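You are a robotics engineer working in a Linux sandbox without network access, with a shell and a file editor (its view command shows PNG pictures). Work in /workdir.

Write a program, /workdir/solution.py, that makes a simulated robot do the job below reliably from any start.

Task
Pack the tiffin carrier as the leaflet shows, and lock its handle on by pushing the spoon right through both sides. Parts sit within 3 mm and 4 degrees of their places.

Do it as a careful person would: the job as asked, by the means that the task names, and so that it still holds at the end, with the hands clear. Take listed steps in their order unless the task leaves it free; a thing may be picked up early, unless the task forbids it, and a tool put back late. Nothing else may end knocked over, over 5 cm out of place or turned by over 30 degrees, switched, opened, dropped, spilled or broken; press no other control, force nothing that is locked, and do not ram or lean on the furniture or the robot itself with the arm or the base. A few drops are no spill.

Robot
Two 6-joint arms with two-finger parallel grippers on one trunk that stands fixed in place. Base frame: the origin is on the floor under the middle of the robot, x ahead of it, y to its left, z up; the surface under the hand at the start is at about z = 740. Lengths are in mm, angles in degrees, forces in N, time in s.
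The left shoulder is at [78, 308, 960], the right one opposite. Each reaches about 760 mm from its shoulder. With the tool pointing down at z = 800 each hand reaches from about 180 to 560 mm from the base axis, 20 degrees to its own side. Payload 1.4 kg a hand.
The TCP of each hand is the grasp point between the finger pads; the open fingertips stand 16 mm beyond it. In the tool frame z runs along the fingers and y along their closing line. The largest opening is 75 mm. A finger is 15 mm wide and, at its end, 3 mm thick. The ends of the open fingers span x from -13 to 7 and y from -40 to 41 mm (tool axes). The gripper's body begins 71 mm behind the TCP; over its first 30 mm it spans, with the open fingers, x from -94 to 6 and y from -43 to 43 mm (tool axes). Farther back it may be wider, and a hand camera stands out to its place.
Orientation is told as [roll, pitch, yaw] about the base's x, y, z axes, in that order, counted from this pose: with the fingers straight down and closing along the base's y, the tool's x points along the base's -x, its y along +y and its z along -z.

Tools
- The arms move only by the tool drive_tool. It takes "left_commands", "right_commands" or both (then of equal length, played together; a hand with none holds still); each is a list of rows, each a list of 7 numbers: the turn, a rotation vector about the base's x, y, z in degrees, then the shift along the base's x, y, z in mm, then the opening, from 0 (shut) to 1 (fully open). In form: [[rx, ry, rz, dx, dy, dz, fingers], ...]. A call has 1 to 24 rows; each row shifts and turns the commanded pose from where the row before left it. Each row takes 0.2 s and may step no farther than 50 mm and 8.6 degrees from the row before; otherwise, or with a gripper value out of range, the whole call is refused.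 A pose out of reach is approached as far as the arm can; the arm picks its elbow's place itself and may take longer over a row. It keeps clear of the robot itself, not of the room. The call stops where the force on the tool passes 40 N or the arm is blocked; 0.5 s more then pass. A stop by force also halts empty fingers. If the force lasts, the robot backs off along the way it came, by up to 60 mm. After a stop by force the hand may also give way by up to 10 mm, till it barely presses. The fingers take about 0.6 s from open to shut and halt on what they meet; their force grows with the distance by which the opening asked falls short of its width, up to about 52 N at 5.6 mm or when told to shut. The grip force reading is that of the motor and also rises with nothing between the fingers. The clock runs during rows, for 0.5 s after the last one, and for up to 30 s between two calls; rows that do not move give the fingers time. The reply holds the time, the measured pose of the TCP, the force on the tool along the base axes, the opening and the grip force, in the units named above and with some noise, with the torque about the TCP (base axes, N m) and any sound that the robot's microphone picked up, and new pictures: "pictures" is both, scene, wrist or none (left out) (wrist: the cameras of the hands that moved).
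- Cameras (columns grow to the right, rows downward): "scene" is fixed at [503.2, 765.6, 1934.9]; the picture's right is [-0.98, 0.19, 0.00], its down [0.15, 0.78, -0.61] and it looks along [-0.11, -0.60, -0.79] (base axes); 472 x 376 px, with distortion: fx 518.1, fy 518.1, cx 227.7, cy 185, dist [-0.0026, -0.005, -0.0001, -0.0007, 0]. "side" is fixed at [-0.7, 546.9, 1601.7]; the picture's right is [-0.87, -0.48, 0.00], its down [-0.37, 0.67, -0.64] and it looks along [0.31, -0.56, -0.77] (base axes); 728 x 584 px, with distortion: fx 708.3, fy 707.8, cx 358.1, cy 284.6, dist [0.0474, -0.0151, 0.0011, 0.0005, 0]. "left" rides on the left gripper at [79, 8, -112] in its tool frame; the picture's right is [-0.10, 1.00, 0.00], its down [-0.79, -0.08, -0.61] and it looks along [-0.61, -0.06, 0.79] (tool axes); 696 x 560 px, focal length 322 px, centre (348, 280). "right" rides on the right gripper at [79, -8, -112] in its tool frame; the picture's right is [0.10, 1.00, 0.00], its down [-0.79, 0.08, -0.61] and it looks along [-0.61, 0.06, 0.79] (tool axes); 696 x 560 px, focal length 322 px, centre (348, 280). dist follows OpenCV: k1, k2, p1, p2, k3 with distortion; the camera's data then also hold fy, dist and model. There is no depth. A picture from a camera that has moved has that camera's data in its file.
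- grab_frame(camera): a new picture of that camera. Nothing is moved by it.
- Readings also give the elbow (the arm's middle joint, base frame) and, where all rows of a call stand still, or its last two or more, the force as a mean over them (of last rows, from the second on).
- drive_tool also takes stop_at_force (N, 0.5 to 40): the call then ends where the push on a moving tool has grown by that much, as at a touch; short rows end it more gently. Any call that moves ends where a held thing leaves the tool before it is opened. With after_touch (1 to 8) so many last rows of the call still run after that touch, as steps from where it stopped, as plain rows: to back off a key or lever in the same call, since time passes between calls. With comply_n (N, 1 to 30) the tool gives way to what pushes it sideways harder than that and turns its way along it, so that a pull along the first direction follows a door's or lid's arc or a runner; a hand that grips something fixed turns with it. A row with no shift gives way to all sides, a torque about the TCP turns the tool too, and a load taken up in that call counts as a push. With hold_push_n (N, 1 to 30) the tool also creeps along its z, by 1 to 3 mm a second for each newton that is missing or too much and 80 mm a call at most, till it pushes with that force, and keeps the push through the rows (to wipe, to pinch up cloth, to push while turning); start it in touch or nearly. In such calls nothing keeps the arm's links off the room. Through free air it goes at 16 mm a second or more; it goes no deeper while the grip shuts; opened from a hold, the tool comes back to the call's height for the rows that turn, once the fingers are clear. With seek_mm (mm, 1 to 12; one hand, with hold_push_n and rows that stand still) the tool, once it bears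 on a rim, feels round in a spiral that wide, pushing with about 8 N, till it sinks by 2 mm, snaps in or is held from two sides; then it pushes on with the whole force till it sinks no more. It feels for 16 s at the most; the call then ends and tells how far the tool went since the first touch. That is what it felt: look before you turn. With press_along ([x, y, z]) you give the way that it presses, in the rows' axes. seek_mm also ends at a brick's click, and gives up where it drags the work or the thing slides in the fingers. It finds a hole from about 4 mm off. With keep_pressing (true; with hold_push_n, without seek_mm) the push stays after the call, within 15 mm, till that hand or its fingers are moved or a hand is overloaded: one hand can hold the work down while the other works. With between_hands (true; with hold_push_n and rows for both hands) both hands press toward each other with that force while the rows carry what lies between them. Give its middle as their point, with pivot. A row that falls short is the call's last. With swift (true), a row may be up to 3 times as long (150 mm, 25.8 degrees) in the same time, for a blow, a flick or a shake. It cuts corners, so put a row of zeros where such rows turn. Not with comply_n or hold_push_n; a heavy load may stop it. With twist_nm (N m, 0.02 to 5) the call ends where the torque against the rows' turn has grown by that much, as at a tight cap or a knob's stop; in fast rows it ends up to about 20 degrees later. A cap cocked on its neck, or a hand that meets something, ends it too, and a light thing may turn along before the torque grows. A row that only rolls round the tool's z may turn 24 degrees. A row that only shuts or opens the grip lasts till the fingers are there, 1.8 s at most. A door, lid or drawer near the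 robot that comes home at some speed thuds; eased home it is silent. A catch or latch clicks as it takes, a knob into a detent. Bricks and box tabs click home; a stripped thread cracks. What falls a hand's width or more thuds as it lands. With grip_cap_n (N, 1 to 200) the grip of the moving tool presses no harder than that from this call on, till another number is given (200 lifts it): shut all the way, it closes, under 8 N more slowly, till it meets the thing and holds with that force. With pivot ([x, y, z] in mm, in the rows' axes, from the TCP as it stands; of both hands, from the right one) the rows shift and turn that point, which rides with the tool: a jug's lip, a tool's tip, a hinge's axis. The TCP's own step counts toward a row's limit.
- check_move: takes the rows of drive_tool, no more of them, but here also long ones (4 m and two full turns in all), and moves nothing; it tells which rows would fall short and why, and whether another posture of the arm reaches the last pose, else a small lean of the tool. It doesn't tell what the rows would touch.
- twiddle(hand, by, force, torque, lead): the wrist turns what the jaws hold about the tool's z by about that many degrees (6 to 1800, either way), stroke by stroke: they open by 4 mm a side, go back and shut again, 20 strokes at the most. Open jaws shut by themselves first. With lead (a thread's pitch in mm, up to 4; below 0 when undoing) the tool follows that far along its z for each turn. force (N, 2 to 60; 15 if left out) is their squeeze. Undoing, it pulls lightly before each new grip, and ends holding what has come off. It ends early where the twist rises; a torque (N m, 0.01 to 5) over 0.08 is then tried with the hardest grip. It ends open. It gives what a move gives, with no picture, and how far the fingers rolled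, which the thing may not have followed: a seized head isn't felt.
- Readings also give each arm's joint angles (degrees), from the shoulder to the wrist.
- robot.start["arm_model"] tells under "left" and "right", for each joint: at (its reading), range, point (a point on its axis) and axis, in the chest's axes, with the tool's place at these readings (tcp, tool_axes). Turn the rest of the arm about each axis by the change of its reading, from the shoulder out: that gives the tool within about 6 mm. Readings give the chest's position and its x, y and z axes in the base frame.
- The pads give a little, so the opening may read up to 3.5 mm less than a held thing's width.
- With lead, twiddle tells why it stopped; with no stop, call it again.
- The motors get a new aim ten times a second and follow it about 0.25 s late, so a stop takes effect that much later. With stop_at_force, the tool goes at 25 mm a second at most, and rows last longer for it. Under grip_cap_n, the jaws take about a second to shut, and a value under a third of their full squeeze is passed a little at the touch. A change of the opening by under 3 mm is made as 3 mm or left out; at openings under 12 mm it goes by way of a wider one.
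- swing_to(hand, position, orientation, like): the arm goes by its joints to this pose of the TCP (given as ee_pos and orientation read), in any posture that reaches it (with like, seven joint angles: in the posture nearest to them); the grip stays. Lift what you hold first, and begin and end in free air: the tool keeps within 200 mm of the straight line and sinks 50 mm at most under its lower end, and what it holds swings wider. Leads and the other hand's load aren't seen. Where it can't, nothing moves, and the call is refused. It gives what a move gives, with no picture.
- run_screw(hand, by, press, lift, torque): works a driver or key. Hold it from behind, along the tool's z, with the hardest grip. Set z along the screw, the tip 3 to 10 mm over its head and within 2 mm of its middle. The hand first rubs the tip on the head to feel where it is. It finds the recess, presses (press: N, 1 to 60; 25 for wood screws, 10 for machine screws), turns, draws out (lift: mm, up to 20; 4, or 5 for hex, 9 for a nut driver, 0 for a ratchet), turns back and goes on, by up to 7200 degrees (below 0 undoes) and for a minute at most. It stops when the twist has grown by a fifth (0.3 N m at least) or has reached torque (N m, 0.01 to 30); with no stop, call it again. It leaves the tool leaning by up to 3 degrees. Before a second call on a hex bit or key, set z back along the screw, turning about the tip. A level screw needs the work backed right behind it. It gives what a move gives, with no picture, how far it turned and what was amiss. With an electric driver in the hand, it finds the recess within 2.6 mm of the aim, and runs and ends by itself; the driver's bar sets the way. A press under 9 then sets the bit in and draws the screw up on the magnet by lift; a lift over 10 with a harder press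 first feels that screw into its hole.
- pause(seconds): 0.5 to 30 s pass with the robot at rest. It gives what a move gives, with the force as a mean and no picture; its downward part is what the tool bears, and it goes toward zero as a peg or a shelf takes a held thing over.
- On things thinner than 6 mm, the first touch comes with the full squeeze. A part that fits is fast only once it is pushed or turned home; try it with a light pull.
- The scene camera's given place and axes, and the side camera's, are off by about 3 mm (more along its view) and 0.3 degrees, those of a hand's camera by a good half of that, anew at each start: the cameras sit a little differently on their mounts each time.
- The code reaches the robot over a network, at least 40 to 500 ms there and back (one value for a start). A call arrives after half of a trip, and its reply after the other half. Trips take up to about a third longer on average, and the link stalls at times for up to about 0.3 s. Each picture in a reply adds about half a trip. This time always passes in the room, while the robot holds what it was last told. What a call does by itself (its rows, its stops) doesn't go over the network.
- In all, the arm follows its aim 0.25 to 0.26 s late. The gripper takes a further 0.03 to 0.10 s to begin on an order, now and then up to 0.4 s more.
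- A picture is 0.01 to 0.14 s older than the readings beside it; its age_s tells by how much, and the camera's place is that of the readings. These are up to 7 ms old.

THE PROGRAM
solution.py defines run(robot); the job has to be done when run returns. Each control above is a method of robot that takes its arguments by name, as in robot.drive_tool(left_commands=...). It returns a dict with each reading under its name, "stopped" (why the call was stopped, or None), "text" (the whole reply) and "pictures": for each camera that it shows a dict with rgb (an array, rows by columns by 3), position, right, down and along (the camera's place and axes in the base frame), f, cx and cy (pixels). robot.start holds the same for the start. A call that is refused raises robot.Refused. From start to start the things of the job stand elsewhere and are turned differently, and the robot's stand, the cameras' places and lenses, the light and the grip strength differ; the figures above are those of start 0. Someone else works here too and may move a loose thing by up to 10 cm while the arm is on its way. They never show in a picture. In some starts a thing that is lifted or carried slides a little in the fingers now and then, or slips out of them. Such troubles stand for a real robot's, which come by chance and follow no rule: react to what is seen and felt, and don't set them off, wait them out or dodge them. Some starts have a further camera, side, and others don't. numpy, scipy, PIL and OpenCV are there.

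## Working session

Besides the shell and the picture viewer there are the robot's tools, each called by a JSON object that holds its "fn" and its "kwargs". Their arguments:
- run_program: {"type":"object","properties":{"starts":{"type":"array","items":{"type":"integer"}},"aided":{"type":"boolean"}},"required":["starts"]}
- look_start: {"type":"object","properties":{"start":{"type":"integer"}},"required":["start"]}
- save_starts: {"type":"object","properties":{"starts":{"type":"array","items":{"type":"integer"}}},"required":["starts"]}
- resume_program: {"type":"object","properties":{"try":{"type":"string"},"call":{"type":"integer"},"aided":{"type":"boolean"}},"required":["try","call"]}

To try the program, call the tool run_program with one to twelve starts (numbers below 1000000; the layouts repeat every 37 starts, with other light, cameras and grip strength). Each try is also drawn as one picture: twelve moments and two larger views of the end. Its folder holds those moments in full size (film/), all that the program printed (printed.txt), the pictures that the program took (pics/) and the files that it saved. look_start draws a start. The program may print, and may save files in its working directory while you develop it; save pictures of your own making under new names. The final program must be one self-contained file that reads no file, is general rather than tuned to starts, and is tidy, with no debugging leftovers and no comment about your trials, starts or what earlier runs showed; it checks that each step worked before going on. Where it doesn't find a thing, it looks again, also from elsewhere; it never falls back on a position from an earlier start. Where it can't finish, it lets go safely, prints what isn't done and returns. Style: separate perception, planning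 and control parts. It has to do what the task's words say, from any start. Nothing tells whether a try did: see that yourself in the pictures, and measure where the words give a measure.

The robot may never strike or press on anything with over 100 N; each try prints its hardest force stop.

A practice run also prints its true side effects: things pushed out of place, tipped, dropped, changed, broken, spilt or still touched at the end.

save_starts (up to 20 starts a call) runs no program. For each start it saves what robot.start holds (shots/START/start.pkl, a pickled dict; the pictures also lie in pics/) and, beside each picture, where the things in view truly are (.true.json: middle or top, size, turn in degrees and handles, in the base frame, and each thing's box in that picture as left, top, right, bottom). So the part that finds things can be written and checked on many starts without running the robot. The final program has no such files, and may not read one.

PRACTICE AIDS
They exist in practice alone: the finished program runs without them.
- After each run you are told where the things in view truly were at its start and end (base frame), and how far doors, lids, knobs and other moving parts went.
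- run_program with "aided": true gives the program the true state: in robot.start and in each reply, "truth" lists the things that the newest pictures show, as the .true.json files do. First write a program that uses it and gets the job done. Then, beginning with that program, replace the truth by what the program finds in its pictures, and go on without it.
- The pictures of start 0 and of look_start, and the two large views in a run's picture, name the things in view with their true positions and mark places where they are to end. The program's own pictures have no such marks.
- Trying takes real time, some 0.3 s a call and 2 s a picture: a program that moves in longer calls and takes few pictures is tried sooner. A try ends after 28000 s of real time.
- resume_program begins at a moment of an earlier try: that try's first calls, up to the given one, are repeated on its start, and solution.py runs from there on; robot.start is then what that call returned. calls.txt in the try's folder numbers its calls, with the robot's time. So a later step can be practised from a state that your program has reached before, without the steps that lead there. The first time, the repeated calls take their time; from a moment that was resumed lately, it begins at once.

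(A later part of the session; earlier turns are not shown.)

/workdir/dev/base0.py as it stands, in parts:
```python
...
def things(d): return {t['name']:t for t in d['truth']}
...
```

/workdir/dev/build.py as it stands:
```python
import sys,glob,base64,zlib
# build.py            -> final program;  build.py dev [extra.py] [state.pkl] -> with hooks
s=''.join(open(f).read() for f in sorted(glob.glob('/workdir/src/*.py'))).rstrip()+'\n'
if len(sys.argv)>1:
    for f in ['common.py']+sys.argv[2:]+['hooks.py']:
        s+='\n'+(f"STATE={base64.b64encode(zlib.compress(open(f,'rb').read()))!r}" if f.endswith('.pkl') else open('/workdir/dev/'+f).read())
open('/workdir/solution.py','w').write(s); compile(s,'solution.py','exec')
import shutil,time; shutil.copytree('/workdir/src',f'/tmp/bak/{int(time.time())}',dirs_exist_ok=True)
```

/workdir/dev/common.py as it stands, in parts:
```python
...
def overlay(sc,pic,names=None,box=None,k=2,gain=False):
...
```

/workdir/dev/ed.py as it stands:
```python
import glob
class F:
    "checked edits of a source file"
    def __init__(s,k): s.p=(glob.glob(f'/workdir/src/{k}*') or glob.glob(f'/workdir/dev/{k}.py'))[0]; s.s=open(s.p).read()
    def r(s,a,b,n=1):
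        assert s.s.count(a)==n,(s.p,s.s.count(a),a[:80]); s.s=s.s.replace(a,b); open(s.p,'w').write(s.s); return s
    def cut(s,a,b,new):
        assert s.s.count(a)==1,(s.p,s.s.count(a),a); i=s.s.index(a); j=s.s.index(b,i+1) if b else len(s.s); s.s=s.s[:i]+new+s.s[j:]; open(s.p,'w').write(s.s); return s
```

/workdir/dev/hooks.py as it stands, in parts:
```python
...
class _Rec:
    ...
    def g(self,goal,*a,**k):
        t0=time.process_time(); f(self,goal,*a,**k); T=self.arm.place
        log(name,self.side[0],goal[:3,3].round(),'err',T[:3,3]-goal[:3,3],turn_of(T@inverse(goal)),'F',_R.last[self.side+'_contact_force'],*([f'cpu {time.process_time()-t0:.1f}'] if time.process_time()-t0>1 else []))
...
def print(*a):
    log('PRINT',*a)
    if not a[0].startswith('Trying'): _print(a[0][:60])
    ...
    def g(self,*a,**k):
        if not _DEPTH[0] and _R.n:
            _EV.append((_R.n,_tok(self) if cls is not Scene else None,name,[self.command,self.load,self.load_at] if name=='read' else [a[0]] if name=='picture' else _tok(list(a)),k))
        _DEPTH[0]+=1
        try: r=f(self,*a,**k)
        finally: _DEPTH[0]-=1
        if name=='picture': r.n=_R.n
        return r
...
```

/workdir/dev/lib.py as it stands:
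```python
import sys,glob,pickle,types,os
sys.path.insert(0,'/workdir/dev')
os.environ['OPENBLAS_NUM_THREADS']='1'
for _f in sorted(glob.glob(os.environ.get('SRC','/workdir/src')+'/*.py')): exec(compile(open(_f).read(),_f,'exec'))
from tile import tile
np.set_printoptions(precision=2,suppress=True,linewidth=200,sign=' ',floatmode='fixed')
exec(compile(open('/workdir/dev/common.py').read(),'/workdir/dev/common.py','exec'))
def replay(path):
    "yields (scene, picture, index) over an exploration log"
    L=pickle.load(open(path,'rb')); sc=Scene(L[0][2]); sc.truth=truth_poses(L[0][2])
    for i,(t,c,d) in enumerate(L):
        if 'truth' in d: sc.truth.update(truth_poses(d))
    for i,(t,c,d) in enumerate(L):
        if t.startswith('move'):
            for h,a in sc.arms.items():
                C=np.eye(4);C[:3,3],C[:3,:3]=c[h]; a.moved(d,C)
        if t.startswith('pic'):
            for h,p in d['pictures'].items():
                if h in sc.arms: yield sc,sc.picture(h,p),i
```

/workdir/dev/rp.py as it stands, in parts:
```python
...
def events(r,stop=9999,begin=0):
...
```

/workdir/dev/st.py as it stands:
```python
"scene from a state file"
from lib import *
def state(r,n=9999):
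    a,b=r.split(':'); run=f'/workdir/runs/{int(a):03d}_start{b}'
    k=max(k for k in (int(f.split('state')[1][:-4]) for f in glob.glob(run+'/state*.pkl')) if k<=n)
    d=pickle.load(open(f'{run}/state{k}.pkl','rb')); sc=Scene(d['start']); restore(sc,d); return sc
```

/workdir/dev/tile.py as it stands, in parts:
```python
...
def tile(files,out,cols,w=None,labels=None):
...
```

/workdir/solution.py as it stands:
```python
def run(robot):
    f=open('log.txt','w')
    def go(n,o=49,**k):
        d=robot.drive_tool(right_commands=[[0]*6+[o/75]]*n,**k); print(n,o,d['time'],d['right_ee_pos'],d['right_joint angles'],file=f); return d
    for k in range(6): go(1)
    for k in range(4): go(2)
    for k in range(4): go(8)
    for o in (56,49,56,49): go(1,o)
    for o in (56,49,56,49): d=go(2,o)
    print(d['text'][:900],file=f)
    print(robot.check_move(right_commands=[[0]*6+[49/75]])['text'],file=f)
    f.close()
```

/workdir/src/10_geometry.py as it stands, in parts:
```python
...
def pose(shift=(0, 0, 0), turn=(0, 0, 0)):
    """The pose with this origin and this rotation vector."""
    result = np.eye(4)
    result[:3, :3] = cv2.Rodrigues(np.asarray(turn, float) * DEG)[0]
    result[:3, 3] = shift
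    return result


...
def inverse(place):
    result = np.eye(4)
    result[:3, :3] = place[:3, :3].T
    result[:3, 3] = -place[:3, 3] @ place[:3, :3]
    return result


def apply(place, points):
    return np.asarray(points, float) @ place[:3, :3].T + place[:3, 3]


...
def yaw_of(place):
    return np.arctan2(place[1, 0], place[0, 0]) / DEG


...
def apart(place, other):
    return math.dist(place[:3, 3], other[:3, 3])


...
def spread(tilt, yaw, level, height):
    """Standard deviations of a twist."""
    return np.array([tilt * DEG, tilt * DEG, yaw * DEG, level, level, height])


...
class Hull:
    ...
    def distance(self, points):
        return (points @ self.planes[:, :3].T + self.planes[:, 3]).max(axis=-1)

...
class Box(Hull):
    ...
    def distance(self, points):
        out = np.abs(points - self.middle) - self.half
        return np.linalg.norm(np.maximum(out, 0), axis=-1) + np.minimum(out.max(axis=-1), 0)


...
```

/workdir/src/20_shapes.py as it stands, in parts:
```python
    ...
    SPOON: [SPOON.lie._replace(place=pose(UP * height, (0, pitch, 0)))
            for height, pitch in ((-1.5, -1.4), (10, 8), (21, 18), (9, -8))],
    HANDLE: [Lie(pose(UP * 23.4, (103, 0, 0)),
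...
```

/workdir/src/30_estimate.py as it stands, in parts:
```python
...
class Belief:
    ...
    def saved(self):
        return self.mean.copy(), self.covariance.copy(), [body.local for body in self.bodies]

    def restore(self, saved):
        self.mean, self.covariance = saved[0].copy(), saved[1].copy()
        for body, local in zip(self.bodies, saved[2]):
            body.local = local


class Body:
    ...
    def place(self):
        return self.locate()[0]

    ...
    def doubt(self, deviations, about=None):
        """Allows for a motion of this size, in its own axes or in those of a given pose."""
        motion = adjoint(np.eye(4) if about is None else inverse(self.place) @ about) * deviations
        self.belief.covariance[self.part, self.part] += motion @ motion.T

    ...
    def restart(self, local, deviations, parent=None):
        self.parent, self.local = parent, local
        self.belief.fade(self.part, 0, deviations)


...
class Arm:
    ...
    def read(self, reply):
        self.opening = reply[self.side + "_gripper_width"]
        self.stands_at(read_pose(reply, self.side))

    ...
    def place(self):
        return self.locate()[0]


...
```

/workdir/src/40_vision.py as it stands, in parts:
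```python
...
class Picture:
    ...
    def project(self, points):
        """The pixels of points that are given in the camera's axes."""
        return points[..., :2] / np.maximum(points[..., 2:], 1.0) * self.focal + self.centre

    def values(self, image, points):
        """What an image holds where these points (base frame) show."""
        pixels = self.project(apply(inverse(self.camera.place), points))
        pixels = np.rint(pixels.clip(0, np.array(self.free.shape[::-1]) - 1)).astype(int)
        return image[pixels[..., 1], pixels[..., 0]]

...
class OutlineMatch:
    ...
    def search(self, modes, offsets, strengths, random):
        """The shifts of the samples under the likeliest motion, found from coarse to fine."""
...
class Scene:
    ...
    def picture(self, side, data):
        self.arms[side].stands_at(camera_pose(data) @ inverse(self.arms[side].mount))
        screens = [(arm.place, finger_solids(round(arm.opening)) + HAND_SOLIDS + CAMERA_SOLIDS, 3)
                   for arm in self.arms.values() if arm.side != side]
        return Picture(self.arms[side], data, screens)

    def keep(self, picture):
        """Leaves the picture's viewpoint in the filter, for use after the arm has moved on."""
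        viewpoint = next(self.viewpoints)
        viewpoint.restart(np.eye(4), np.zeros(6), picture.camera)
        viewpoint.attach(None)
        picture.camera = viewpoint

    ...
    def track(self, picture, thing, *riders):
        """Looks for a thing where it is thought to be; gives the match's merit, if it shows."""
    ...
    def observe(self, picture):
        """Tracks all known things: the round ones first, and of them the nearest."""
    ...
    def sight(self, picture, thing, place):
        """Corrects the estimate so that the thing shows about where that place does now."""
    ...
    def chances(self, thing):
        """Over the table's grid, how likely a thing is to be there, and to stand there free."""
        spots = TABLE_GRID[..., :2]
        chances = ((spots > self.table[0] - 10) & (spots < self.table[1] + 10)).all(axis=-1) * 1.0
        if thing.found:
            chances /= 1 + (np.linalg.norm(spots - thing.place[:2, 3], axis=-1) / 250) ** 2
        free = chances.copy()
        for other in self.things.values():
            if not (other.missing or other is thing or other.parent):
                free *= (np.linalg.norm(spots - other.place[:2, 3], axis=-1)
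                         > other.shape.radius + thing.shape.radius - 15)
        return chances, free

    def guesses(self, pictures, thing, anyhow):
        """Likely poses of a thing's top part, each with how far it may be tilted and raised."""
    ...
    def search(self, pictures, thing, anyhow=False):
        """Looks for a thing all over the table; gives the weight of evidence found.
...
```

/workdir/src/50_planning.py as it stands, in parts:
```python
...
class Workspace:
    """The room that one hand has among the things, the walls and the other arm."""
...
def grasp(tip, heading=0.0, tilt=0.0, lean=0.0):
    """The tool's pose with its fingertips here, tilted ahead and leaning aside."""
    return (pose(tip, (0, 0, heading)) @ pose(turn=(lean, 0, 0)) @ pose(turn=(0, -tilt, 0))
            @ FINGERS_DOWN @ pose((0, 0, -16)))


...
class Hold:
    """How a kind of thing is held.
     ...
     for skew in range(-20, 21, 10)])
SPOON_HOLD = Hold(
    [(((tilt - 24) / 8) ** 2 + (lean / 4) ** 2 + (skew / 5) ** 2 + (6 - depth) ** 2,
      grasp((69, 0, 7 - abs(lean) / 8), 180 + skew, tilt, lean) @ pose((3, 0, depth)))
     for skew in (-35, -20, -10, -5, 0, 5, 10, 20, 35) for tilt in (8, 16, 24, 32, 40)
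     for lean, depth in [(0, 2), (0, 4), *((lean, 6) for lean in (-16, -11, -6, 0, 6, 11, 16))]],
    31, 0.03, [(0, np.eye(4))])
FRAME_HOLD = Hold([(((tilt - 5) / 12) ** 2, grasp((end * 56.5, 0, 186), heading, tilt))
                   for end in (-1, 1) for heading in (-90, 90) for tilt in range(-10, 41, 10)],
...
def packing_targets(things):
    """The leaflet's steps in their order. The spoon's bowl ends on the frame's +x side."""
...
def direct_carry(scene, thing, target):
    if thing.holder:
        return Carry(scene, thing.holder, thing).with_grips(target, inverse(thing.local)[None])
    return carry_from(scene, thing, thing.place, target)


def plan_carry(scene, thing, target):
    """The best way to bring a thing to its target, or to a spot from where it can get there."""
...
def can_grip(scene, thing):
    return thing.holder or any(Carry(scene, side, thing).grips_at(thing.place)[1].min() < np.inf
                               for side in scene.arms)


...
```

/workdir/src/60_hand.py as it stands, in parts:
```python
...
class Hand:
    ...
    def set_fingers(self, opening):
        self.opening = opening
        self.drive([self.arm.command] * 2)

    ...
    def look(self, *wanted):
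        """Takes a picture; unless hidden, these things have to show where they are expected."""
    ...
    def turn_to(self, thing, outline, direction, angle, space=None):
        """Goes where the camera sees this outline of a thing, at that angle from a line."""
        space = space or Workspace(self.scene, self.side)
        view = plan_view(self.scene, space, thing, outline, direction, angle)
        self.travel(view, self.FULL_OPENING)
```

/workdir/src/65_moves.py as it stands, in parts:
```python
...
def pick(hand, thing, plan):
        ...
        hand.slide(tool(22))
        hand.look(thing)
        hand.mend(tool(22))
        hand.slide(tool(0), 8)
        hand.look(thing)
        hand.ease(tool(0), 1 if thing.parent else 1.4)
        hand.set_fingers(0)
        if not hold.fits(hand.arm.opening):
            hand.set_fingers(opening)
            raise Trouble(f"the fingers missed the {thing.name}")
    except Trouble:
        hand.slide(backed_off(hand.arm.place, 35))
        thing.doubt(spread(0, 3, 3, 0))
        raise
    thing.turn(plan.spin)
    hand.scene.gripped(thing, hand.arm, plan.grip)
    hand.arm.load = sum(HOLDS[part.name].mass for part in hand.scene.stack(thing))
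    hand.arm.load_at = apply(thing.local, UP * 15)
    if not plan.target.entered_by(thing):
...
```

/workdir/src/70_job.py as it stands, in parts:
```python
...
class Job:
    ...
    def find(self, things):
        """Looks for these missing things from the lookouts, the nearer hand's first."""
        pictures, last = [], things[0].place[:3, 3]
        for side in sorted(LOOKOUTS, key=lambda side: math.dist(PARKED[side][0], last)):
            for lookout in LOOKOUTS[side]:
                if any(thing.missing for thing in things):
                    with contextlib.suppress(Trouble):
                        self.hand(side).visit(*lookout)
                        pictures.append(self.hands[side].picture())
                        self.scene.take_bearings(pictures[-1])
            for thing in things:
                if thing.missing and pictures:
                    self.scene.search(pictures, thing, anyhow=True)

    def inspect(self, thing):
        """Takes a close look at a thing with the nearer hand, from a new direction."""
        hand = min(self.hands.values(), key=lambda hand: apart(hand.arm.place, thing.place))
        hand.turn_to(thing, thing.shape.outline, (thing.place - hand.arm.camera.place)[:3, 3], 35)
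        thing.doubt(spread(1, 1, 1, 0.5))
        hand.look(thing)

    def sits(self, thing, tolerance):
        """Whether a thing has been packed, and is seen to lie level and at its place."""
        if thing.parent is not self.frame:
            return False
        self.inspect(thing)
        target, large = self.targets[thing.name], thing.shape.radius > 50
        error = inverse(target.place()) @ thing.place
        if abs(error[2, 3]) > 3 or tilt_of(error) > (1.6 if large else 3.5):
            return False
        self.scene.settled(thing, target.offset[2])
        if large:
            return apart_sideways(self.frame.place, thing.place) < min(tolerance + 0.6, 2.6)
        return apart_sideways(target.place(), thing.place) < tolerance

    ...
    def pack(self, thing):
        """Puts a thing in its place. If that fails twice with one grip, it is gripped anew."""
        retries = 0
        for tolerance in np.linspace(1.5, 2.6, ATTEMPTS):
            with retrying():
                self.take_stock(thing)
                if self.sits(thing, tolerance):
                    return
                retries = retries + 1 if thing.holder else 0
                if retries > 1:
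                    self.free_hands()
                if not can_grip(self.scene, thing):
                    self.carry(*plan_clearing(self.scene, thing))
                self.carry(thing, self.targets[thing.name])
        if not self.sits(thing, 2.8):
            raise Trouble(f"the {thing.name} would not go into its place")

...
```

```bash
cd /workdir && cat runs/029_start126/log.txt | cut -c1-200 | grep -v "^left_"
```

```text
1 49 694.6 [623.3, -366.0, 779.1] [-7.7, 65.5, 0.0, 50.2, 51.0, 71.7, -94.6]
1 49 695.5 [623.3, -366.0, 779.1] [-7.7, 65.5, 0.0, 50.2, 51.0, 71.7, -94.6]
1 49 696.4 [623.4, -366.0, 779.1] [-7.7, 65.5, 0.0, 50.2, 51.0, 71.7, -94.6]
1 49 697.2 [623.3, -366.1, 779.3] [-7.7, 65.5, 0.0, 50.2, 51.0, 71.7, -94.6]
1 49 698.1 [623.3, -366.1, 779.3] [-7.7, 65.5, 0.0, 50.2, 51.0, 71.7, -94.6]
1 49 698.9 [623.3, -366.1, 779.3] [-7.7, 65.5, 0.0, 50.2, 51.0, 71.7, -94.6]
2 49 700.0 [623.4, -366.1, 779.4] [-7.7, 65.5, 0.0, 50.2, 51.0, 71.7, -94.6]
2 49 701.0 [623.4, -366.1, 779.4] [-7.7, 65.5, 0.0, 50.2, 51.0, 71.7, -94.6]
2 49 702.1 [623.4, -366.2, 779.4] [-7.7, 65.5, 0.0, 50.2, 51.0, 71.7, -94.6]
2 49 703.1 [623.5, -366.2, 779.5] [-7.7, 65.5, 0.0, 50.2, 51.0, 71.7, -94.6]
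8 49 705.4 [623.5, -366.2, 779.5] [-7.7, 65.5, 0.0, 50.2, 51.0, 71.7, -94.6]
8 49 707.7 [623.6, -366.2, 779.6] [-7.7, 65.5, 0.0, 50.2, 51.0, 71.7, -94.6]
8 49 709.9 [623.6, -366.2, 779.7] [-7.8, 65.5, 0.0, 50.1, 51.0, 71.7, -94.6]
8 49 712.2 [623.7, -366.2, 779.7] [-7.8, 65.5, 0.0, 50.1, 51.0, 71.7, -94.6]
1 56 713.2 [623.0, -366.3, 779.7] [-7.8, 65.4, 0.0, 50.2, 51.1, 71.7, -94.6]
1 49 714.3 [624.7, -366.4, 782.8] [-7.7, 65.4, 0.0, 49.6, 51.5, 71.7, -94.6]
1 56 715.4 [624.8, -366.9, 782.9] [-7.8, 65.5, 0.0, 49.5, 51.5, 71.7, -94.6]
1 49 716.2 [624.9, -366.7, 783.0] [-7.8, 65.4, 0.0, 49.5, 51.5, 71.7, -94.6]
2 56 717.5 [624.1, -366.5, 782.1] [-7.8, 65.5, 0.0, 49.6, 51.5, 71.7, -94.6]
2 49 718.5 [623.6, -366.3, 781.9] [-7.8, 65.4, 0.0, 49.7, 51.5, 71.7, -94.6]
2 56 719.8 [623.7, -366.5, 782.0] [-7.8, 65.4, 0.0, 49.7, 51.5, 71.7, -94.6]
2 49 721.0 [623.7, -366.6, 782.1] [-7.8, 65.4, 0.0, 49.7, 51.5, 71.7, -94.6]
time: 721.0
right_ee_pos: [623.7, -366.6, 782.1]
right_orientation: [-15.4, -16.6, 91.2]
right_contact_force: [-3.2, 0.5, 0.6]
right_mean force: [-3.8, 0.55, 0.0]
right_torque: [0.0, -0.04, 0.0]
right_gripper_width: 48.9
right_grasp_force: 0.0
right_joint angles: [-7.8, 65.4, 0.0, 49.7, 51.5, 71.7, -94.6]
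right_elbow: [317.9, -335.0, 1070.0]
right joints allow a turn about the tool's z of: [30.0, -20.0]
chest position: [-0.1, 0.1, 960.0]
chest axes: [[1.0, 0.0, 0.0], [0.0, 1.0, 0.0], [0.0, 0.0, 1.0]]
every row is in reach
```

```bash
cd /workdir && python3 dev/build.py dev; cat dev/sv.py; cat > /tmp/a.py <<'E'
import sys; sys.path.insert(0,'/workdir/dev')
from rp import *
import time
np.set_printoptions(precision=1)
P={}
def desc(p): return f"{p[:3,3]} y{yaw_of(p):.0f} p{-np.arcsin(p[2,0])/DEG:.0f} r{np.arcsin(p[2,1])/DEG:.0f}"
for n,name,a,res,sc,raw in events('26:126',383,347):
    if name=='picture': P[n]=res
    if name=='observe' and n==376: sc.keep(P[n])
    if name=='take_bearings' and n==383: break
sp=sc.things['spoon']; print(desc(sp.place),desc(sc.things['rest'].place))
ims=[]
for use in ([379,381,383],[376],[376,379,381,383]):
    s=sc.saved(); pics=[P[k] for k in use]
    G=sc.guesses(pics,sp,True)
    print([desc(g)+f' s{w}' for g,w in G if math.dist(g[:2,3],(612,-325))<35 and w<7])
    t=time.time(); e=sc.search(pics,sp,True); print(use,len(G),round(e,2),desc(sp.place),round(time.time()-t))
    ims+=[overlay(sc,P[k],['spoon'],(*P[k].project(apply(inverse(P[k].camera.place),(612,-325,760))),int(110*322/math.dist(P[k].camera.place[:3,3],(612,-325,760)))),3) for k in (376,379,381,383)]
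    sc.restore(s)
tile(ims,'/workdir/v/a.png',4,300,['']*12)
E
python3 /tmp/a.py
```

```text
"sv.py: the survey's errors over recorded runs (only those over 6 mm / 6 degrees are shown)"
from rp import *
def old(run):
    L=pickle.load(open(run+'/log.pkl','rb')); sc=Scene(L[0][2]); truth={}; seen=set(); pics=[]
    for t,c,d in L:
        truth.update(truth_poses(d))
        if t.startswith('move'):
            for h,a in sc.arms.items(): a.read(d); a.command=a.joints
        if t.startswith('pic'):
            for h,p in d['pictures'].items():
                if h not in sc.arms: continue
                pic=sc.picture(h,p)
                sc.take_bearings(pic); pics.append(pic)
    return sc,truth,pics
def new(run):
    calls,looks=pickle.load(open(run+'/rec.pkl','rb')); sc=Scene(calls[0][2]); pics=[]; truth={}
    files=iter([f for f in sorted(glob.glob(run+'/pics/*.png'),key=lambda f:int(f.split('/')[-1].split('_')[0])) if '/000_' not in f])
    for k,kw,d in calls:
        truth.update(truth_poses(d))
        if k=='drive_tool': a=sc.arms[list(kw)[0][:-9]]; a.read(d); a.command=a.joints
        if k=='grab_frame':
            h=kw['camera']; pics.append(sc.picture(h,{**d['pictures'][h],'rgb':cv2.imread(next(files))[...,::-1].copy()})); sc.take_bearings(pics[-1])
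            if len(pics)==6: return sc,truth,pics
def survey(run):
    sc,truth,pics=(old if '/010_' in run else new)(run)
    sc.measure_table(pics)
    for t in sc.things.values():
        if not t.found: sc.search(pics,t)
    return sc,truth,pics
def one(run):
    sc,truth,pics=survey(run)
    E=errors(sc,truth,gauge(sc,truth))
    return run.split('/')[-1][1:].replace('_start',':')+' '+' '.join(f'{k[:4]}={v}' for k,v in E.items() if (k in truth or not sc.things[k].found) and (v=='--' or max(abs(float(x)) for x in v.split('/'))>6))
R=[r for r in sorted(glob.glob('/workdir/runs/'+(sys.argv[1] if sys.argv[1:] else '01[079]')+'_start*')) if r[-11:] not in ('017_start21','/017_start4','/017_start5')]
if __name__=='__main__': print(' | '.join(Pool(2).imap(one,R)))Traceback (most recent call last):
  File "/tmp/a.py", line 9, in <module>
    if name=='observe' and n==376: sc.keep(P[n])
                                   ~~~~~~~^^^^^^
  File "/workdir/src/40_vision.py", line 295, in keep
    viewpoint.restart(np.eye(4), np.zeros(6), picture.camera)
                                              ^^^^^^^^^^^^^^
AttributeError: 'NoneType' object has no attribute 'camera'
```

View /workdir/v/a.png

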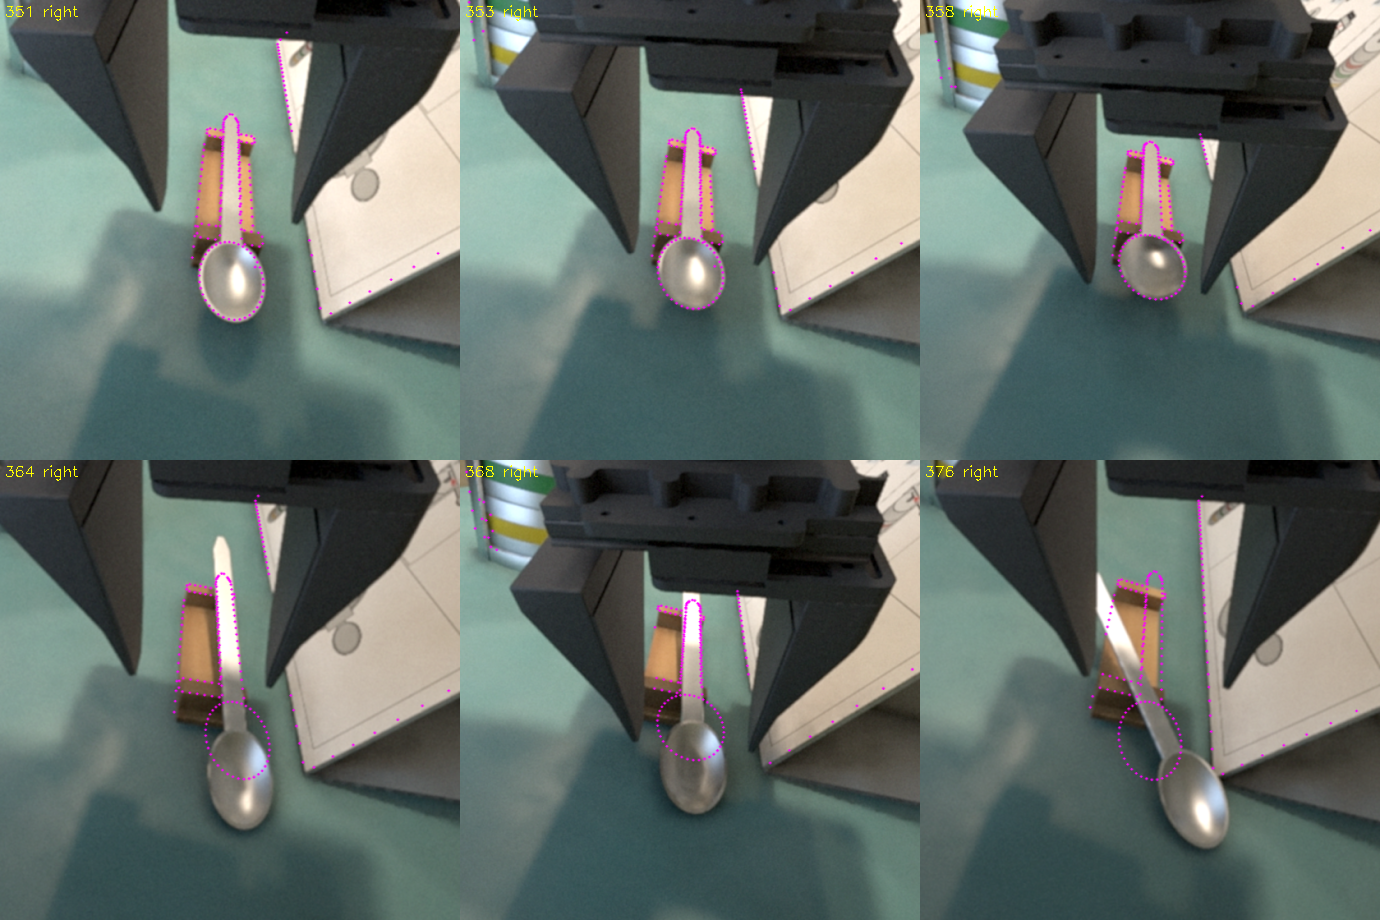

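```bash
cd /workdir && sed -i "s/    if name=='picture': P\[n\]=res/    if name in ('observe','take_bearings'): P[n]=a[0]/" /tmp/a.py && python3 /tmp/a.py
```

```text
[ 623.5 -290.9  755.9] y-86 p0 r0 [ 612.4 -278.2  739.7] y93 p0 r-0
['[ 613.7 -312.7  756.0] y-64 p-0 r0 s0.02', '[ 620.4 -328.8  756.0] y112 p-0 r0 s0.02', '[ 631.7 -315.9  738.5] y-64 p-1 r0 s2.5', '[ 640.3 -332.1  738.5] y116 p-1 r0 s2.5', '[ 623.2 -320.2  750.0] y-60 p8 r0 s2.5', '[ 615.7 -328.8  761.0] y-48 p18 r0 s2.5', '[ 617.7 -308.4  749.0] y-72 p-8 r0 s2.5', '[ 626.8 -326.1  749.0] y120 p-8 r0 s2.5']
[379, 381, 383] 52 0.41 [ 666.5 -310.6  747.9] y-93 p-5 r12 7
['[ 622.7 -330.7  756.0] y-64 p-0 r0 s0.02', '[ 628.7 -318.9  738.5] y-64 p-1 r0 s2.5', '[ 623.2 -323.2  750.0] y-60 p8 r0 s2.5', '[ 626.9 -335.8  750.0] y112 p8 r0 s2.5', '[ 617.9 -326.4  761.0] y-52 p18 r0 s2.5', '[ 625.5 -343.2  761.0] y108 p18 r0 s2.5', '[ 627.9 -332.0  749.0] y-68 p-8 r0 s2.5']
[376] 53 0.36 [ 620.2 -318.5  751.5] y-59 p5 r13 5
['[ 616.7 -318.7  756.0] y-64 p-0 r0 s0.02', '[ 622.3 -329.3  756.0] y116 p-0 r0 s0.02', '[ 628.7 -315.9  738.5] y-64 p-1 r0 s2.5', '[ 636.2 -326.7  738.5] y120 p-1 r0 s2.5', '[ 623.2 -323.2  750.0] y-60 p8 r0 s2.5', '[ 615.7 -328.8  761.0] y-48 p18 r0 s2.5', '[ 618.9 -314.0  749.0] y-68 p-8 r0 s2.5', '[ 626.8 -326.1  749.0] y120 p-8 r0 s2.5']
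[376, 379, 381, 383] 51 0.44 [ 670.9 -311.8  741.3] y-90 p-2 r2 8
```

```bash
cd /workdir && python3 - <<'E'
s=open('/tmp/a.py').read().split('ims=[]')[0]
open('/tmp/pre.py','w').write(s)
open('/tmp/b.py','w').write(s+'''
ims=[]
def shots(): return [overlay(sc,P[k],['spoon'],(*P[k].project(apply(inverse(P[k].camera.place),(612,-325,760))),int(110*322/math.dist(P[k].camera.place[:3,3],(612,-325,760)))),3) for k in (376,379,381,383)]
for g in [pose((615.7,-328.8,761),(0,0,-48))@pose(turn=(0,18,0)),pose((614,-321,761),(0,0,-53))@pose(turn=(0,16,0))]:
    s=sc.saved()
    sp.restart(g,np.zeros(6)); sp.doubt(spread(2.5,3,60,2.7),about=pose(g[:3,3])); sc.sight(P[381],sp,g)
    print([(sc.track(P[k],sp),desc(sp.place)) for k in (381,383,379,376)])
    ims+=shots(); sc.restore(s)
tile(ims,'/workdir/v/a.png',4,330,['']*12)
''')
E
python3 /tmp/b.py
```

```text
[ 623.5 -290.9  755.9] y-86 p0 r0 [ 612.4 -278.2  739.7] y93 p0 r-0
[(np.float64(0.361293272986213), '[ 613.9 -323.4  761.4] y-49 p17 r4'), (np.float64(0.3429493702731592), '[ 614.1 -322.8  760.7] y-50 p16 r4'), (np.float64(0.40230311173962247), '[ 613.1 -321.8  762.7] y-50 p16 r6'), (np.float64(0.6414851680211765), '[ 615.2 -321.3  761.4] y-50 p16 r7')]
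[(np.float64(0.4496519049498954), '[ 611.6 -318.8  761.5] y-52 p14 r5'), (np.float64(0.5092354452009915), '[ 612.0 -318.7  761.3] y-52 p14 r6'), (np.float64(0.5061452582692244), '[ 611.0 -317.9  763.5] y-52 p14 r7'), (np.float64(0.6642985447842711), '[ 616.7 -318.6  758.4] y-52 p14 r8')]
```

View /workdir/v/a.png

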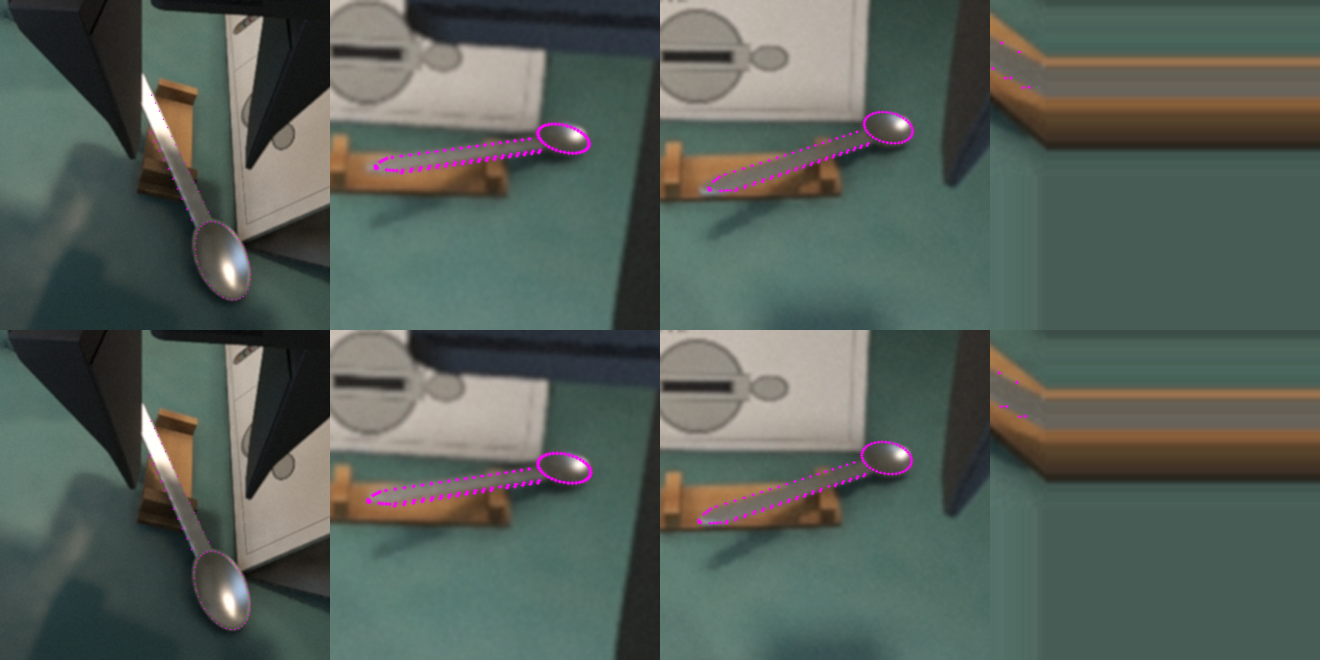

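```bash
cd /workdir && cat > /tmp/e.py <<'E'
import sys; sys.path.insert(0,'/workdir/dev')
from ed import *
F('20').r("(21, 18)","(20, 16)")
f=F('40')
f.r('''        free = chances.copy()
''','''        leaflet = self.things["leaflet"]
        if leaflet.found:
            chances *= LEAFLET.solids[0].distance(apply(inverse(leaflet.place), TABLE_GRID)) > 10
        free = chances.copy()
''')
f=F('50')
f.cut('SPOON_HOLD = Hold(','FRAME_HOLD =','''SPOON_HOLD = Hold(
    [(((tilt - 24) / 8) ** 2 + (lean / 4) ** 2 + (skew / 5) ** 2 + ((10 - depth) / 2) ** 2,
      grasp((69, 0, 7 - abs(lean) / 8), 180 + skew, tilt, lean) @ pose((3, 0, depth)))
     for skew in (-35, -20, -10, -5, 0, 5, 10, 20, 35) for tilt in (8, 16, 24, 32, 40)
     for lean in (-16, -11, -6, 0, 6, 11, 16) for depth in ((6, 10) if lean else (2, 4, 6, 10))],
    31, 0.03, [(0, np.eye(4))])
''')
F('65').r('''            hand.set_fingers(opening)
            raise''','''            hand.set_fingers(opening)
            thing.missing = not thing.parent
            raise''')
f=F('70')
f.r('''                    self.scene.search(pictures, thing, anyhow=True)

''','''                    self.scene.search(pictures, thing, anyhow=True)
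        for thing in things:
            if thing.missing and thing.found and not self.frame.missing:
                with contextlib.suppress(Trouble):
                    close_up = self.go_near(thing).picture()
                    self.scene.observe(close_up)
                    self.scene.search([*pictures, close_up], thing, anyhow=True)

''')
f.r('''"""Looks for these missing things from the lookouts, the nearer hand's first."""''','''"""Looks for missing things from both hands' lookouts, and then close to where they were."""''')
f.cut('''    def inspect(self, thing):''','''    def sits(''','''    def go_near(self, thing):
        """Gives the nearer hand a close view of a thing, from a new direction."""
        hand = min(self.hands.values(), key=lambda hand: apart(hand.arm.place, thing.place))
        hand.turn_to(thing, thing.shape.outline, (thing.place - hand.arm.camera.place)[:3, 3], 35)
        return hand

    def inspect(self, thing):
        hand = self.go_near(thing)
        thing.doubt(spread(1, 1, 1, 0.5))
        hand.look(thing)

''')
f.r('''                if not can_grip(self.scene, thing):
''','''                if not can_grip(self.scene, thing):
                    self.inspect(thing)
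                if not can_grip(self.scene, thing):
''')
E
python3 /tmp/e.py && python3 dev/build.py dev && python3 /tmp/a.py | grep -v "^\['"; cat dev/mock.py; cat dev/fz.py | head -5
```

```text
[ 623.5 -290.9  755.9] y-86 p0 r0 [ 612.4 -278.2  739.7] y93 p0 r-0
[379, 381, 383] 50 0.39 [ 611.6 -318.2  762.7] y-52 p14 r6 7
[376] 43 0.37 [ 620.3 -318.1  751.0] y-59 p5 r14 4
[376, 379, 381, 383] 49 0.84 [ 616.6 -319.0  758.0] y-53 p14 r7 9
"mock.py [layouts]: runs the built solution.py against ideal joints, with sight replaced by the layout's true places"
import sys,os,pickle,time,io,contextlib
os.environ['OPENBLAS_NUM_THREADS']='1'
sys.path.insert(0,'/workdir/dev')
from multiprocessing import Pool
def one(s):
    import plan0
    os.makedirs(f'/tmp/mock/{s}',exist_ok=True); os.chdir(f'/tmp/mock/{s}')
    g={'__name__':'sol'}; exec(compile(open('/workdir/solution.py').read(),'/workdir/solution.py','exec'),g); G=type('G',(),g); np=g['np']
    ref=plan0.setup(s); st=pickle.load(open(f'/workdir/shots/{s}/start.pkl','rb')); Scene=g['Scene']; box={}
    class R:
        start=st; Refused=type('Refused',(Exception,),{}); T={h:g['read_pose'](st,h) for h in ('left','right')}; t=0; pics=0
        def drive_tool(r,**kw):
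            d=dict(stopped=None,text='time: 0')
            for h in r.T:
                rows=kw.get(h+'_commands')
                if not rows: continue
                assert len(rows)<=24
                for x in rows:
                    assert np.linalg.norm(x[:3])<8.6 and np.linalg.norm(x[3:6])<50 and 0<=x[6]<=1
                    T=g['pose'](turn=x[:3])@r.T[h]; T[:3,3]=r.T[h][:3,3]+x[3:6]; r.T[h]=T
                r.t+=.5+.2*len(rows); T=box.pop('to',r.T[h]) if len(rows)<=24 and np.allclose(r.T[h],box.get('cmd',0),atol=.3) else r.T[h]
                d.update({h+'_ee_pos':T[:3,3],h+'_orientation':g['Rotation'].from_matrix((T@g['FINGERS_DOWN'])[:3,:3]).as_euler('xyz',degrees=True),h+'_gripper_width':x[6]*75 or box.get('w',0),h+'_contact_force':[0,0,0],h+'_grasp_force':0,'time':round(r.t)}); box['o'+h]=d[h+'_gripper_width']
            return d
        def swing_to(r,hand,position,orientation,like):
            d={'stopped':None,'text':'time: 0',hand+'_ee_pos':position,hand+'_orientation':orientation,hand+'_gripper_width':box.get('o'+hand,75)}; r.T[hand]=g['read_pose'](d,hand); return d
        def grab_frame(r,camera): r.pics+=1; return dict(text='',stopped=None,pictures={camera:st['pictures'][camera]})
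    def search(sc,pics,t,*a,**k):
        if t.name not in box: t.restart(ref.things[t.name].place,np.zeros(6)); box[t.name]=1
        t.found=True; t.missing=False; return 1
    Scene.search=search; Scene.calibrate=Scene.keep=lambda *a:None; Scene.track=lambda *a:1.0
    Scene.measure_table=lambda sc,p:setattr(sc,'table',ref.table)
    Scene.picture=lambda sc,side,data:g['Picture'](sc.arms[side],data,[])
    ra=g['Arm'].readings_at
    def readings_at(a,tools): a.belief.mean[a.play]=0; q=ra(a,tools); box['to']=a.chain.forward(q[-1])[0]; return q
    g['Arm'].readings_at=readings_at
    dr=g['Hand'].drive
    def drive(h,c,**k): box['cmd']=h.arm.chain.forward(c[-1])[0]; box.setdefault('to',h.arm.chain.forward(h.arm.joints)[0]); return dr(h,c,**k)
    g['Hand'].drive=drive
    pk=g['pick']
    def pick(h,t,p): box['w']=g['HOLDS'][t.name].width; return pk(h,t,p)
    g['pick']=pick
    pc=g['plan_carry']
    def plan_carry(*a):
        try: return pc(*a)
        except g['Trouble'] as e: raise RuntimeError(str(e))
    g['plan_carry']=plan_carry
    r=R(); o=io.StringIO(); t0=time.time()
    with contextlib.redirect_stdout(o): g['run'](r)
    L=open('log.txt').read().split('\n'); pl=[l.split() for l in L if ' PLAN ' in l]
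    pl=[(w[2][:2],w[w.index('left' if 'left' in w else 'right'):]) for w in pl]
    return f"{s} cpu{time.time()-t0:.0f} sim{r.t:.0f} p{r.pics} "+' '.join(f"{n}:{w[0][0]}{w[1]}{'>'*(w[2]=='via')}" for n,w in pl[::2])+' '+('|'.join(l[10:] for l in L if 'PRINT' in l and 'is packed' not in l)+o.getvalue().replace('The carrier is packed and its handle is locked on.','')).strip().replace('\n','|').replace('Trying again:','Tr').replace('there is no clear way for the hand','noway')[-80:]
if __name__=='__main__':
    for r in Pool(2,maxtasksperchild=1).imap(one,[int(a) for a in sys.argv[1:]] or range(37)): print(r,flush=True)
"fz.py RUN:start call thing: freezes the scene and pictures just before a search into /tmp/fz_*.pkl"
from rp import *
def state_before(r,n):
    a,b=r.split(':'); return max([k for k in (int(f.split('state')[1][:-4]) for f in glob.glob(f'/workdir/runs/{int(a):03d}_start{b}/state*.pkl')) if k<n],default=0)
def frozen(r,stop,nm):
```

```bash
cd /workdir && cat > dev/fs.py <<'E'
"fuzz: fallen things"
from st import *
from multiprocessing import Pool
import re
name=sys.argv[1]; prev={'spoon':'handle','handle':'lid'}[name]
def one(run):
    n=[int(l.split()[0]) for l in open(run+'/log.txt') if 'DONE '+prev in l][0]
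    a,b=re.findall(r'(\d+)_start(\d+)',run)[0]; sc=state(f'{a}:{b}',n); R=np.random.default_rng(1)
    sp=sc.things[name]; tg=packing_targets(sc.things)[name]; A=sp.place; B=tg.place(tg.ways[0][0]); o=''
    p=direct_carry(sc,sp,tg); g=p.grip
    if g is not None: o=f"c{p.cost:.0f} tip z{apply(g,(0,0,16))[2]:.0f} l{np.arcsin(g[2,1])/DEG:.0f} s{np.arcsin(g[0,1])/DEG:.0f} t{np.arcsin(-g[0,2])/DEG:.0f} "
    k=0
    while k<12:
        u=R.random()**1.5; xy=A[:2,3]*(1-u)+B[:2,3]*u+R.normal(0,30,2); y=yaw_of(A)*(1-u)+yaw_of(B)*u+R.normal(0,30)
        P=pose((*xy,740),(0,0,y))@FALLEN_LIES[sp.shape][0].place; W=Workspace(sc,'left',[sp,*sc.arms.values()])
        if min(s.distance(apply(t@P,sp.shape.points)).min() for t,s in W.obstacles)<1 or P[1,3]<sc.table[0,1]+80: continue
        k+=1; sp.local=P
        if not can_grip(sc,sp): o+='G'; continue
        try: p=plan_carry(sc,sp,tg); o+='.' if p.target is tg else 'v'
        except Trouble: o+='X'
    return f'{a}:{b} '+o
if __name__=='__main__':
    O=list(Pool(2).imap(one,sorted(glob.glob('/workdir/runs/'+sys.argv[2]+'_start*')))); print(' | '.join(O)); print(collections.Counter(''.join(o.split()[-1] for o in O)))
E
time python3 dev/fs.py spoon "02[46]"
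```

```text
024:106 c52 tip z2 l0 s-5 t16 ............ | 024:107 c47 tip z-3 l0 s-10 t39 ....G...X.G. | 024:108 c25 tip z-3 l0 s-0 t24 ..G......... | 024:110 c32 tip z-3 l0 s-0 t24 ..GGG...G... | 024:111 c32 tip z-4 l-6 s-5 t31 ...X........ | 024:112 c25 tip z-3 l0 s-0 t24 .GGv....vvGv | 024:113 c28 tip z-4 l-6 s-0 t24 .X....v..... | 024:114 c28 tip z-4 l-6 s-5 t23 ............ | 024:115 c29 tip z-3 l0 s-0 t24 ............ | 024:91 c27 tip z-3 l0 s-0 t24 G....v....v. | 024:92 c27 tip z-4 l-6 s-0 t24 .........G.. | 024:98 c40 tip z-5 l-11 s-5 t23 ............ | 026:116 c34 tip z-4 l-6 s-5 t31 ...X........ | 026:117 c32 tip z-4 l-6 s-5 t31 ..G......... | 026:118 c25 tip z-3 l0 s-0 t24 ............ | 026:119 c37 tip z-4 l-6 s-5 t31 ..G......... | 026:120 c28 tip z-4 l-6 s-0 t24 ............ | 026:121 c31 tip z-4 l-6 s-0 t16 ..v.......v. | 026:122 c31 tip z-4 l-6 s-5 t23 .........G.. | 026:123 c29 tip z-4 l-6 s-0 t24 ...........G | 026:124 c27 tip z-4 l-6 s-0 t24 .v.......... | 026:125 c44 tip z-4 l-11 s-5 t31 ...X........ | 026:126 c45 tip z-5 l-11 s-5 t15 ............ | 026:127 c29 tip z-4 l-6 s-0 t32 ............
Counter({'.': 257, 'G': 16, 'v': 10, 'X': 5})
real	1m20.418s
user	2m17.879s
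sys	0m12.988s
```

```bash
cd /workdir && time python3 dev/fs.py handle "02[46]" | sed -E 's/ tip z[-0-9]* l[-0-9]* s[-0-9]* t[-0-9]*//g'; dev/lq 26:120 372 440 | sed -E 's/ (lid|spoo|empt) [0-9]+//g' | cut -c1-200
```

```text
024:106 c33 v....G.G...G | 024:107 c33 ............ | 024:108 c51 .....G.G.... | 024:110 c41 .......GGG.. | 024:111 .....G.G.... | 024:112 ............ | 024:113 c45 ............ | 024:114 c42 GGv..GGGvvGG | 024:115 c28 .....G.G.... | 024:91 c23 ..G........G | 024:92 c32 .GG.....GG.G | 024:98 c35 ............ | 026:116 .......v.... | 026:117 c31 ............ | 026:118 c32 G....G..X... | 026:119 c29 ............ | 026:120 c35 ...G.G...G.. | 026:121 ..GGG.G..G.G | 026:122 c27 ....G....... | 026:123 c56 .....G.G.... | 026:124 ..G.G....... | 026:125 .....G.G.... | 026:126 c41 ..G..G.G.G.. | 026:127 c56 .....G..G...
Counter({'.': 232, 'G': 50, 'v': 5, 'X': 1})
372 look l hand 67  e [0.4 -0.8 205.4] t0.7 373 slide l[1.2 -0.7 1.3]
374 look r fram 70 hand 69  e [0.3 0.7 222.3] t0.3
375 look l hand 69  e [0.3 0.7 222.2] t0.3 376 slide l[0.4 -0.8 1.8]
377 look r fram 71 hand 69  e [3.2 0.4 222.6] t2.9
378 look l hand 67  e [3.5 0.4 222.5] t3.1 379 R [-0.2 -1 -1.5] 380 R [-0.8 -1.4 -0.5] 381 R [1.7 0.8 1.1] 382 R [-0.6 1.1 1.1] 383 R [0.3 1.3 -0.8] 384 R [0.1 0.4 0.5]
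385 look r fram 70 hand 72  e [2.7 -0 219.8] t3.2
386 look l hand 68  e [2.9 -1.4 219.9] t3.3 387 R [0.3 2.1 -2.2] 388 R [1 -0.2 1.4] 389 R [0.2 -0 -1.1]
390 look r fram 68 hand 73  e [3 0.1 217.6] t3.2
391 look l hand 70  e [3.6 -0.7 217.4] t3.4 392 R [-1.1 -0.4 1.8] 393 R [0.4 0.8 -1] 394 R [0.1 -0.2 0.8]
395 look r fram 69 hand 74  e [2.2 0.6 220.1] t3.4
396 look l hand 69  e [2.5 -0.1 220.1] t3.4 397 R [0.9 0.2 -0.7] 398 R [0.9 -1.1 1.4]
399 look r fram 70 hand 69  e [-0.8 1.6 213.1] t3.1
400 look l hand 68  e [-0.3 1 213.1] t3.1 401 R [2.2 -2.1 10.9]
402 look r fram 70 hand 74  e [0.3 4.3 213.3] t2
403 look l hand 67  e [0.3 4 213.2] t1.9 404 slide l[1.4 -0.6 2.2]
405 look r fram 70 hand 70  e [2.1 1.9 223.1] t3.1
406 look l hand 67  e [2 2.1 223.1] t3.2 407 R [0.7 -1.5 -1] 408 R [0.8 -0.3 -0] 409 R [-0.6 0.1 -0.2]
410 look r fram 71 hand 71  e [3.1 -0.8 218.9] t3.2
411 look l hand 67  e [3.1 -2.1 219.3] t3.5 412 R [0.5 -0.1 -0.8]
413 look r fram 71 hand 71  e [2.4 0.1 217.6] t3.2
414 look l hand 68  e [2.6 -0.1 217.4] t3.3 415 R [-0.8 0.9 1.7] 416 R [-0.1 0.2 2] 417 R [0.5 -0.3 -1.2]
418 look r fram 69 hand 75  e [2 0.3 218] t3.5
419 look l hand 68  e [2 0.2 218] t3.6 420 R [0.5 -0.3 -0.7] 421 R [0.5 0.7 -1.7]
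422 look r fram 71 hand 69  e [-0.5 0.3 209.8] t3.3
423 look l hand 68  e [-0 -0.4 209.9] t3.4 424 R [1.5 -1.5 10.5]
425 look r fram 67 hand 73  e [2.1 3.6 212.9] t2.1
426 look l hand 66  e [2.2 3 213.2] t1.8
426 PRINT Trying again: the handle does not go over the uprights. 427 slide l[1.2 -0.1 0.6]
427 PLAN handle left 21 direct yaw 0 t48 way [0 0 62] 428 travel r[-3.4 -0 -0.2] 429 travel r[-2.5 1.5 1.2]
430 look r fram 69 hand 67  e [2.2 4.5 242.3] t2
431 look l hand 66  e [2.7 4.4 242.5] t2 432 slide l[-2.5 0.7 -1.3]
433 look r fram 70 hand 73  e [1.2 -3.2 219.5] t3.6
434 look l hand 67  e [1.1 -2.7 219.2] t3.6 435 R [1.7 -0.3 -0.6] 436 R [-0.2 -0.2 -0.6]
437 look r fram 68 hand 72  e [3.5 -0.1 218.2] t3.1
438 look l hand 67  e [4.3 -1.7 218.2] t3.3 439 R [0.4 0.3 -1.1] 440 R [-0.8 -0.3 0.9] 
real	2m22.084s
user	4m34.877s
sys	0m0.096s
```

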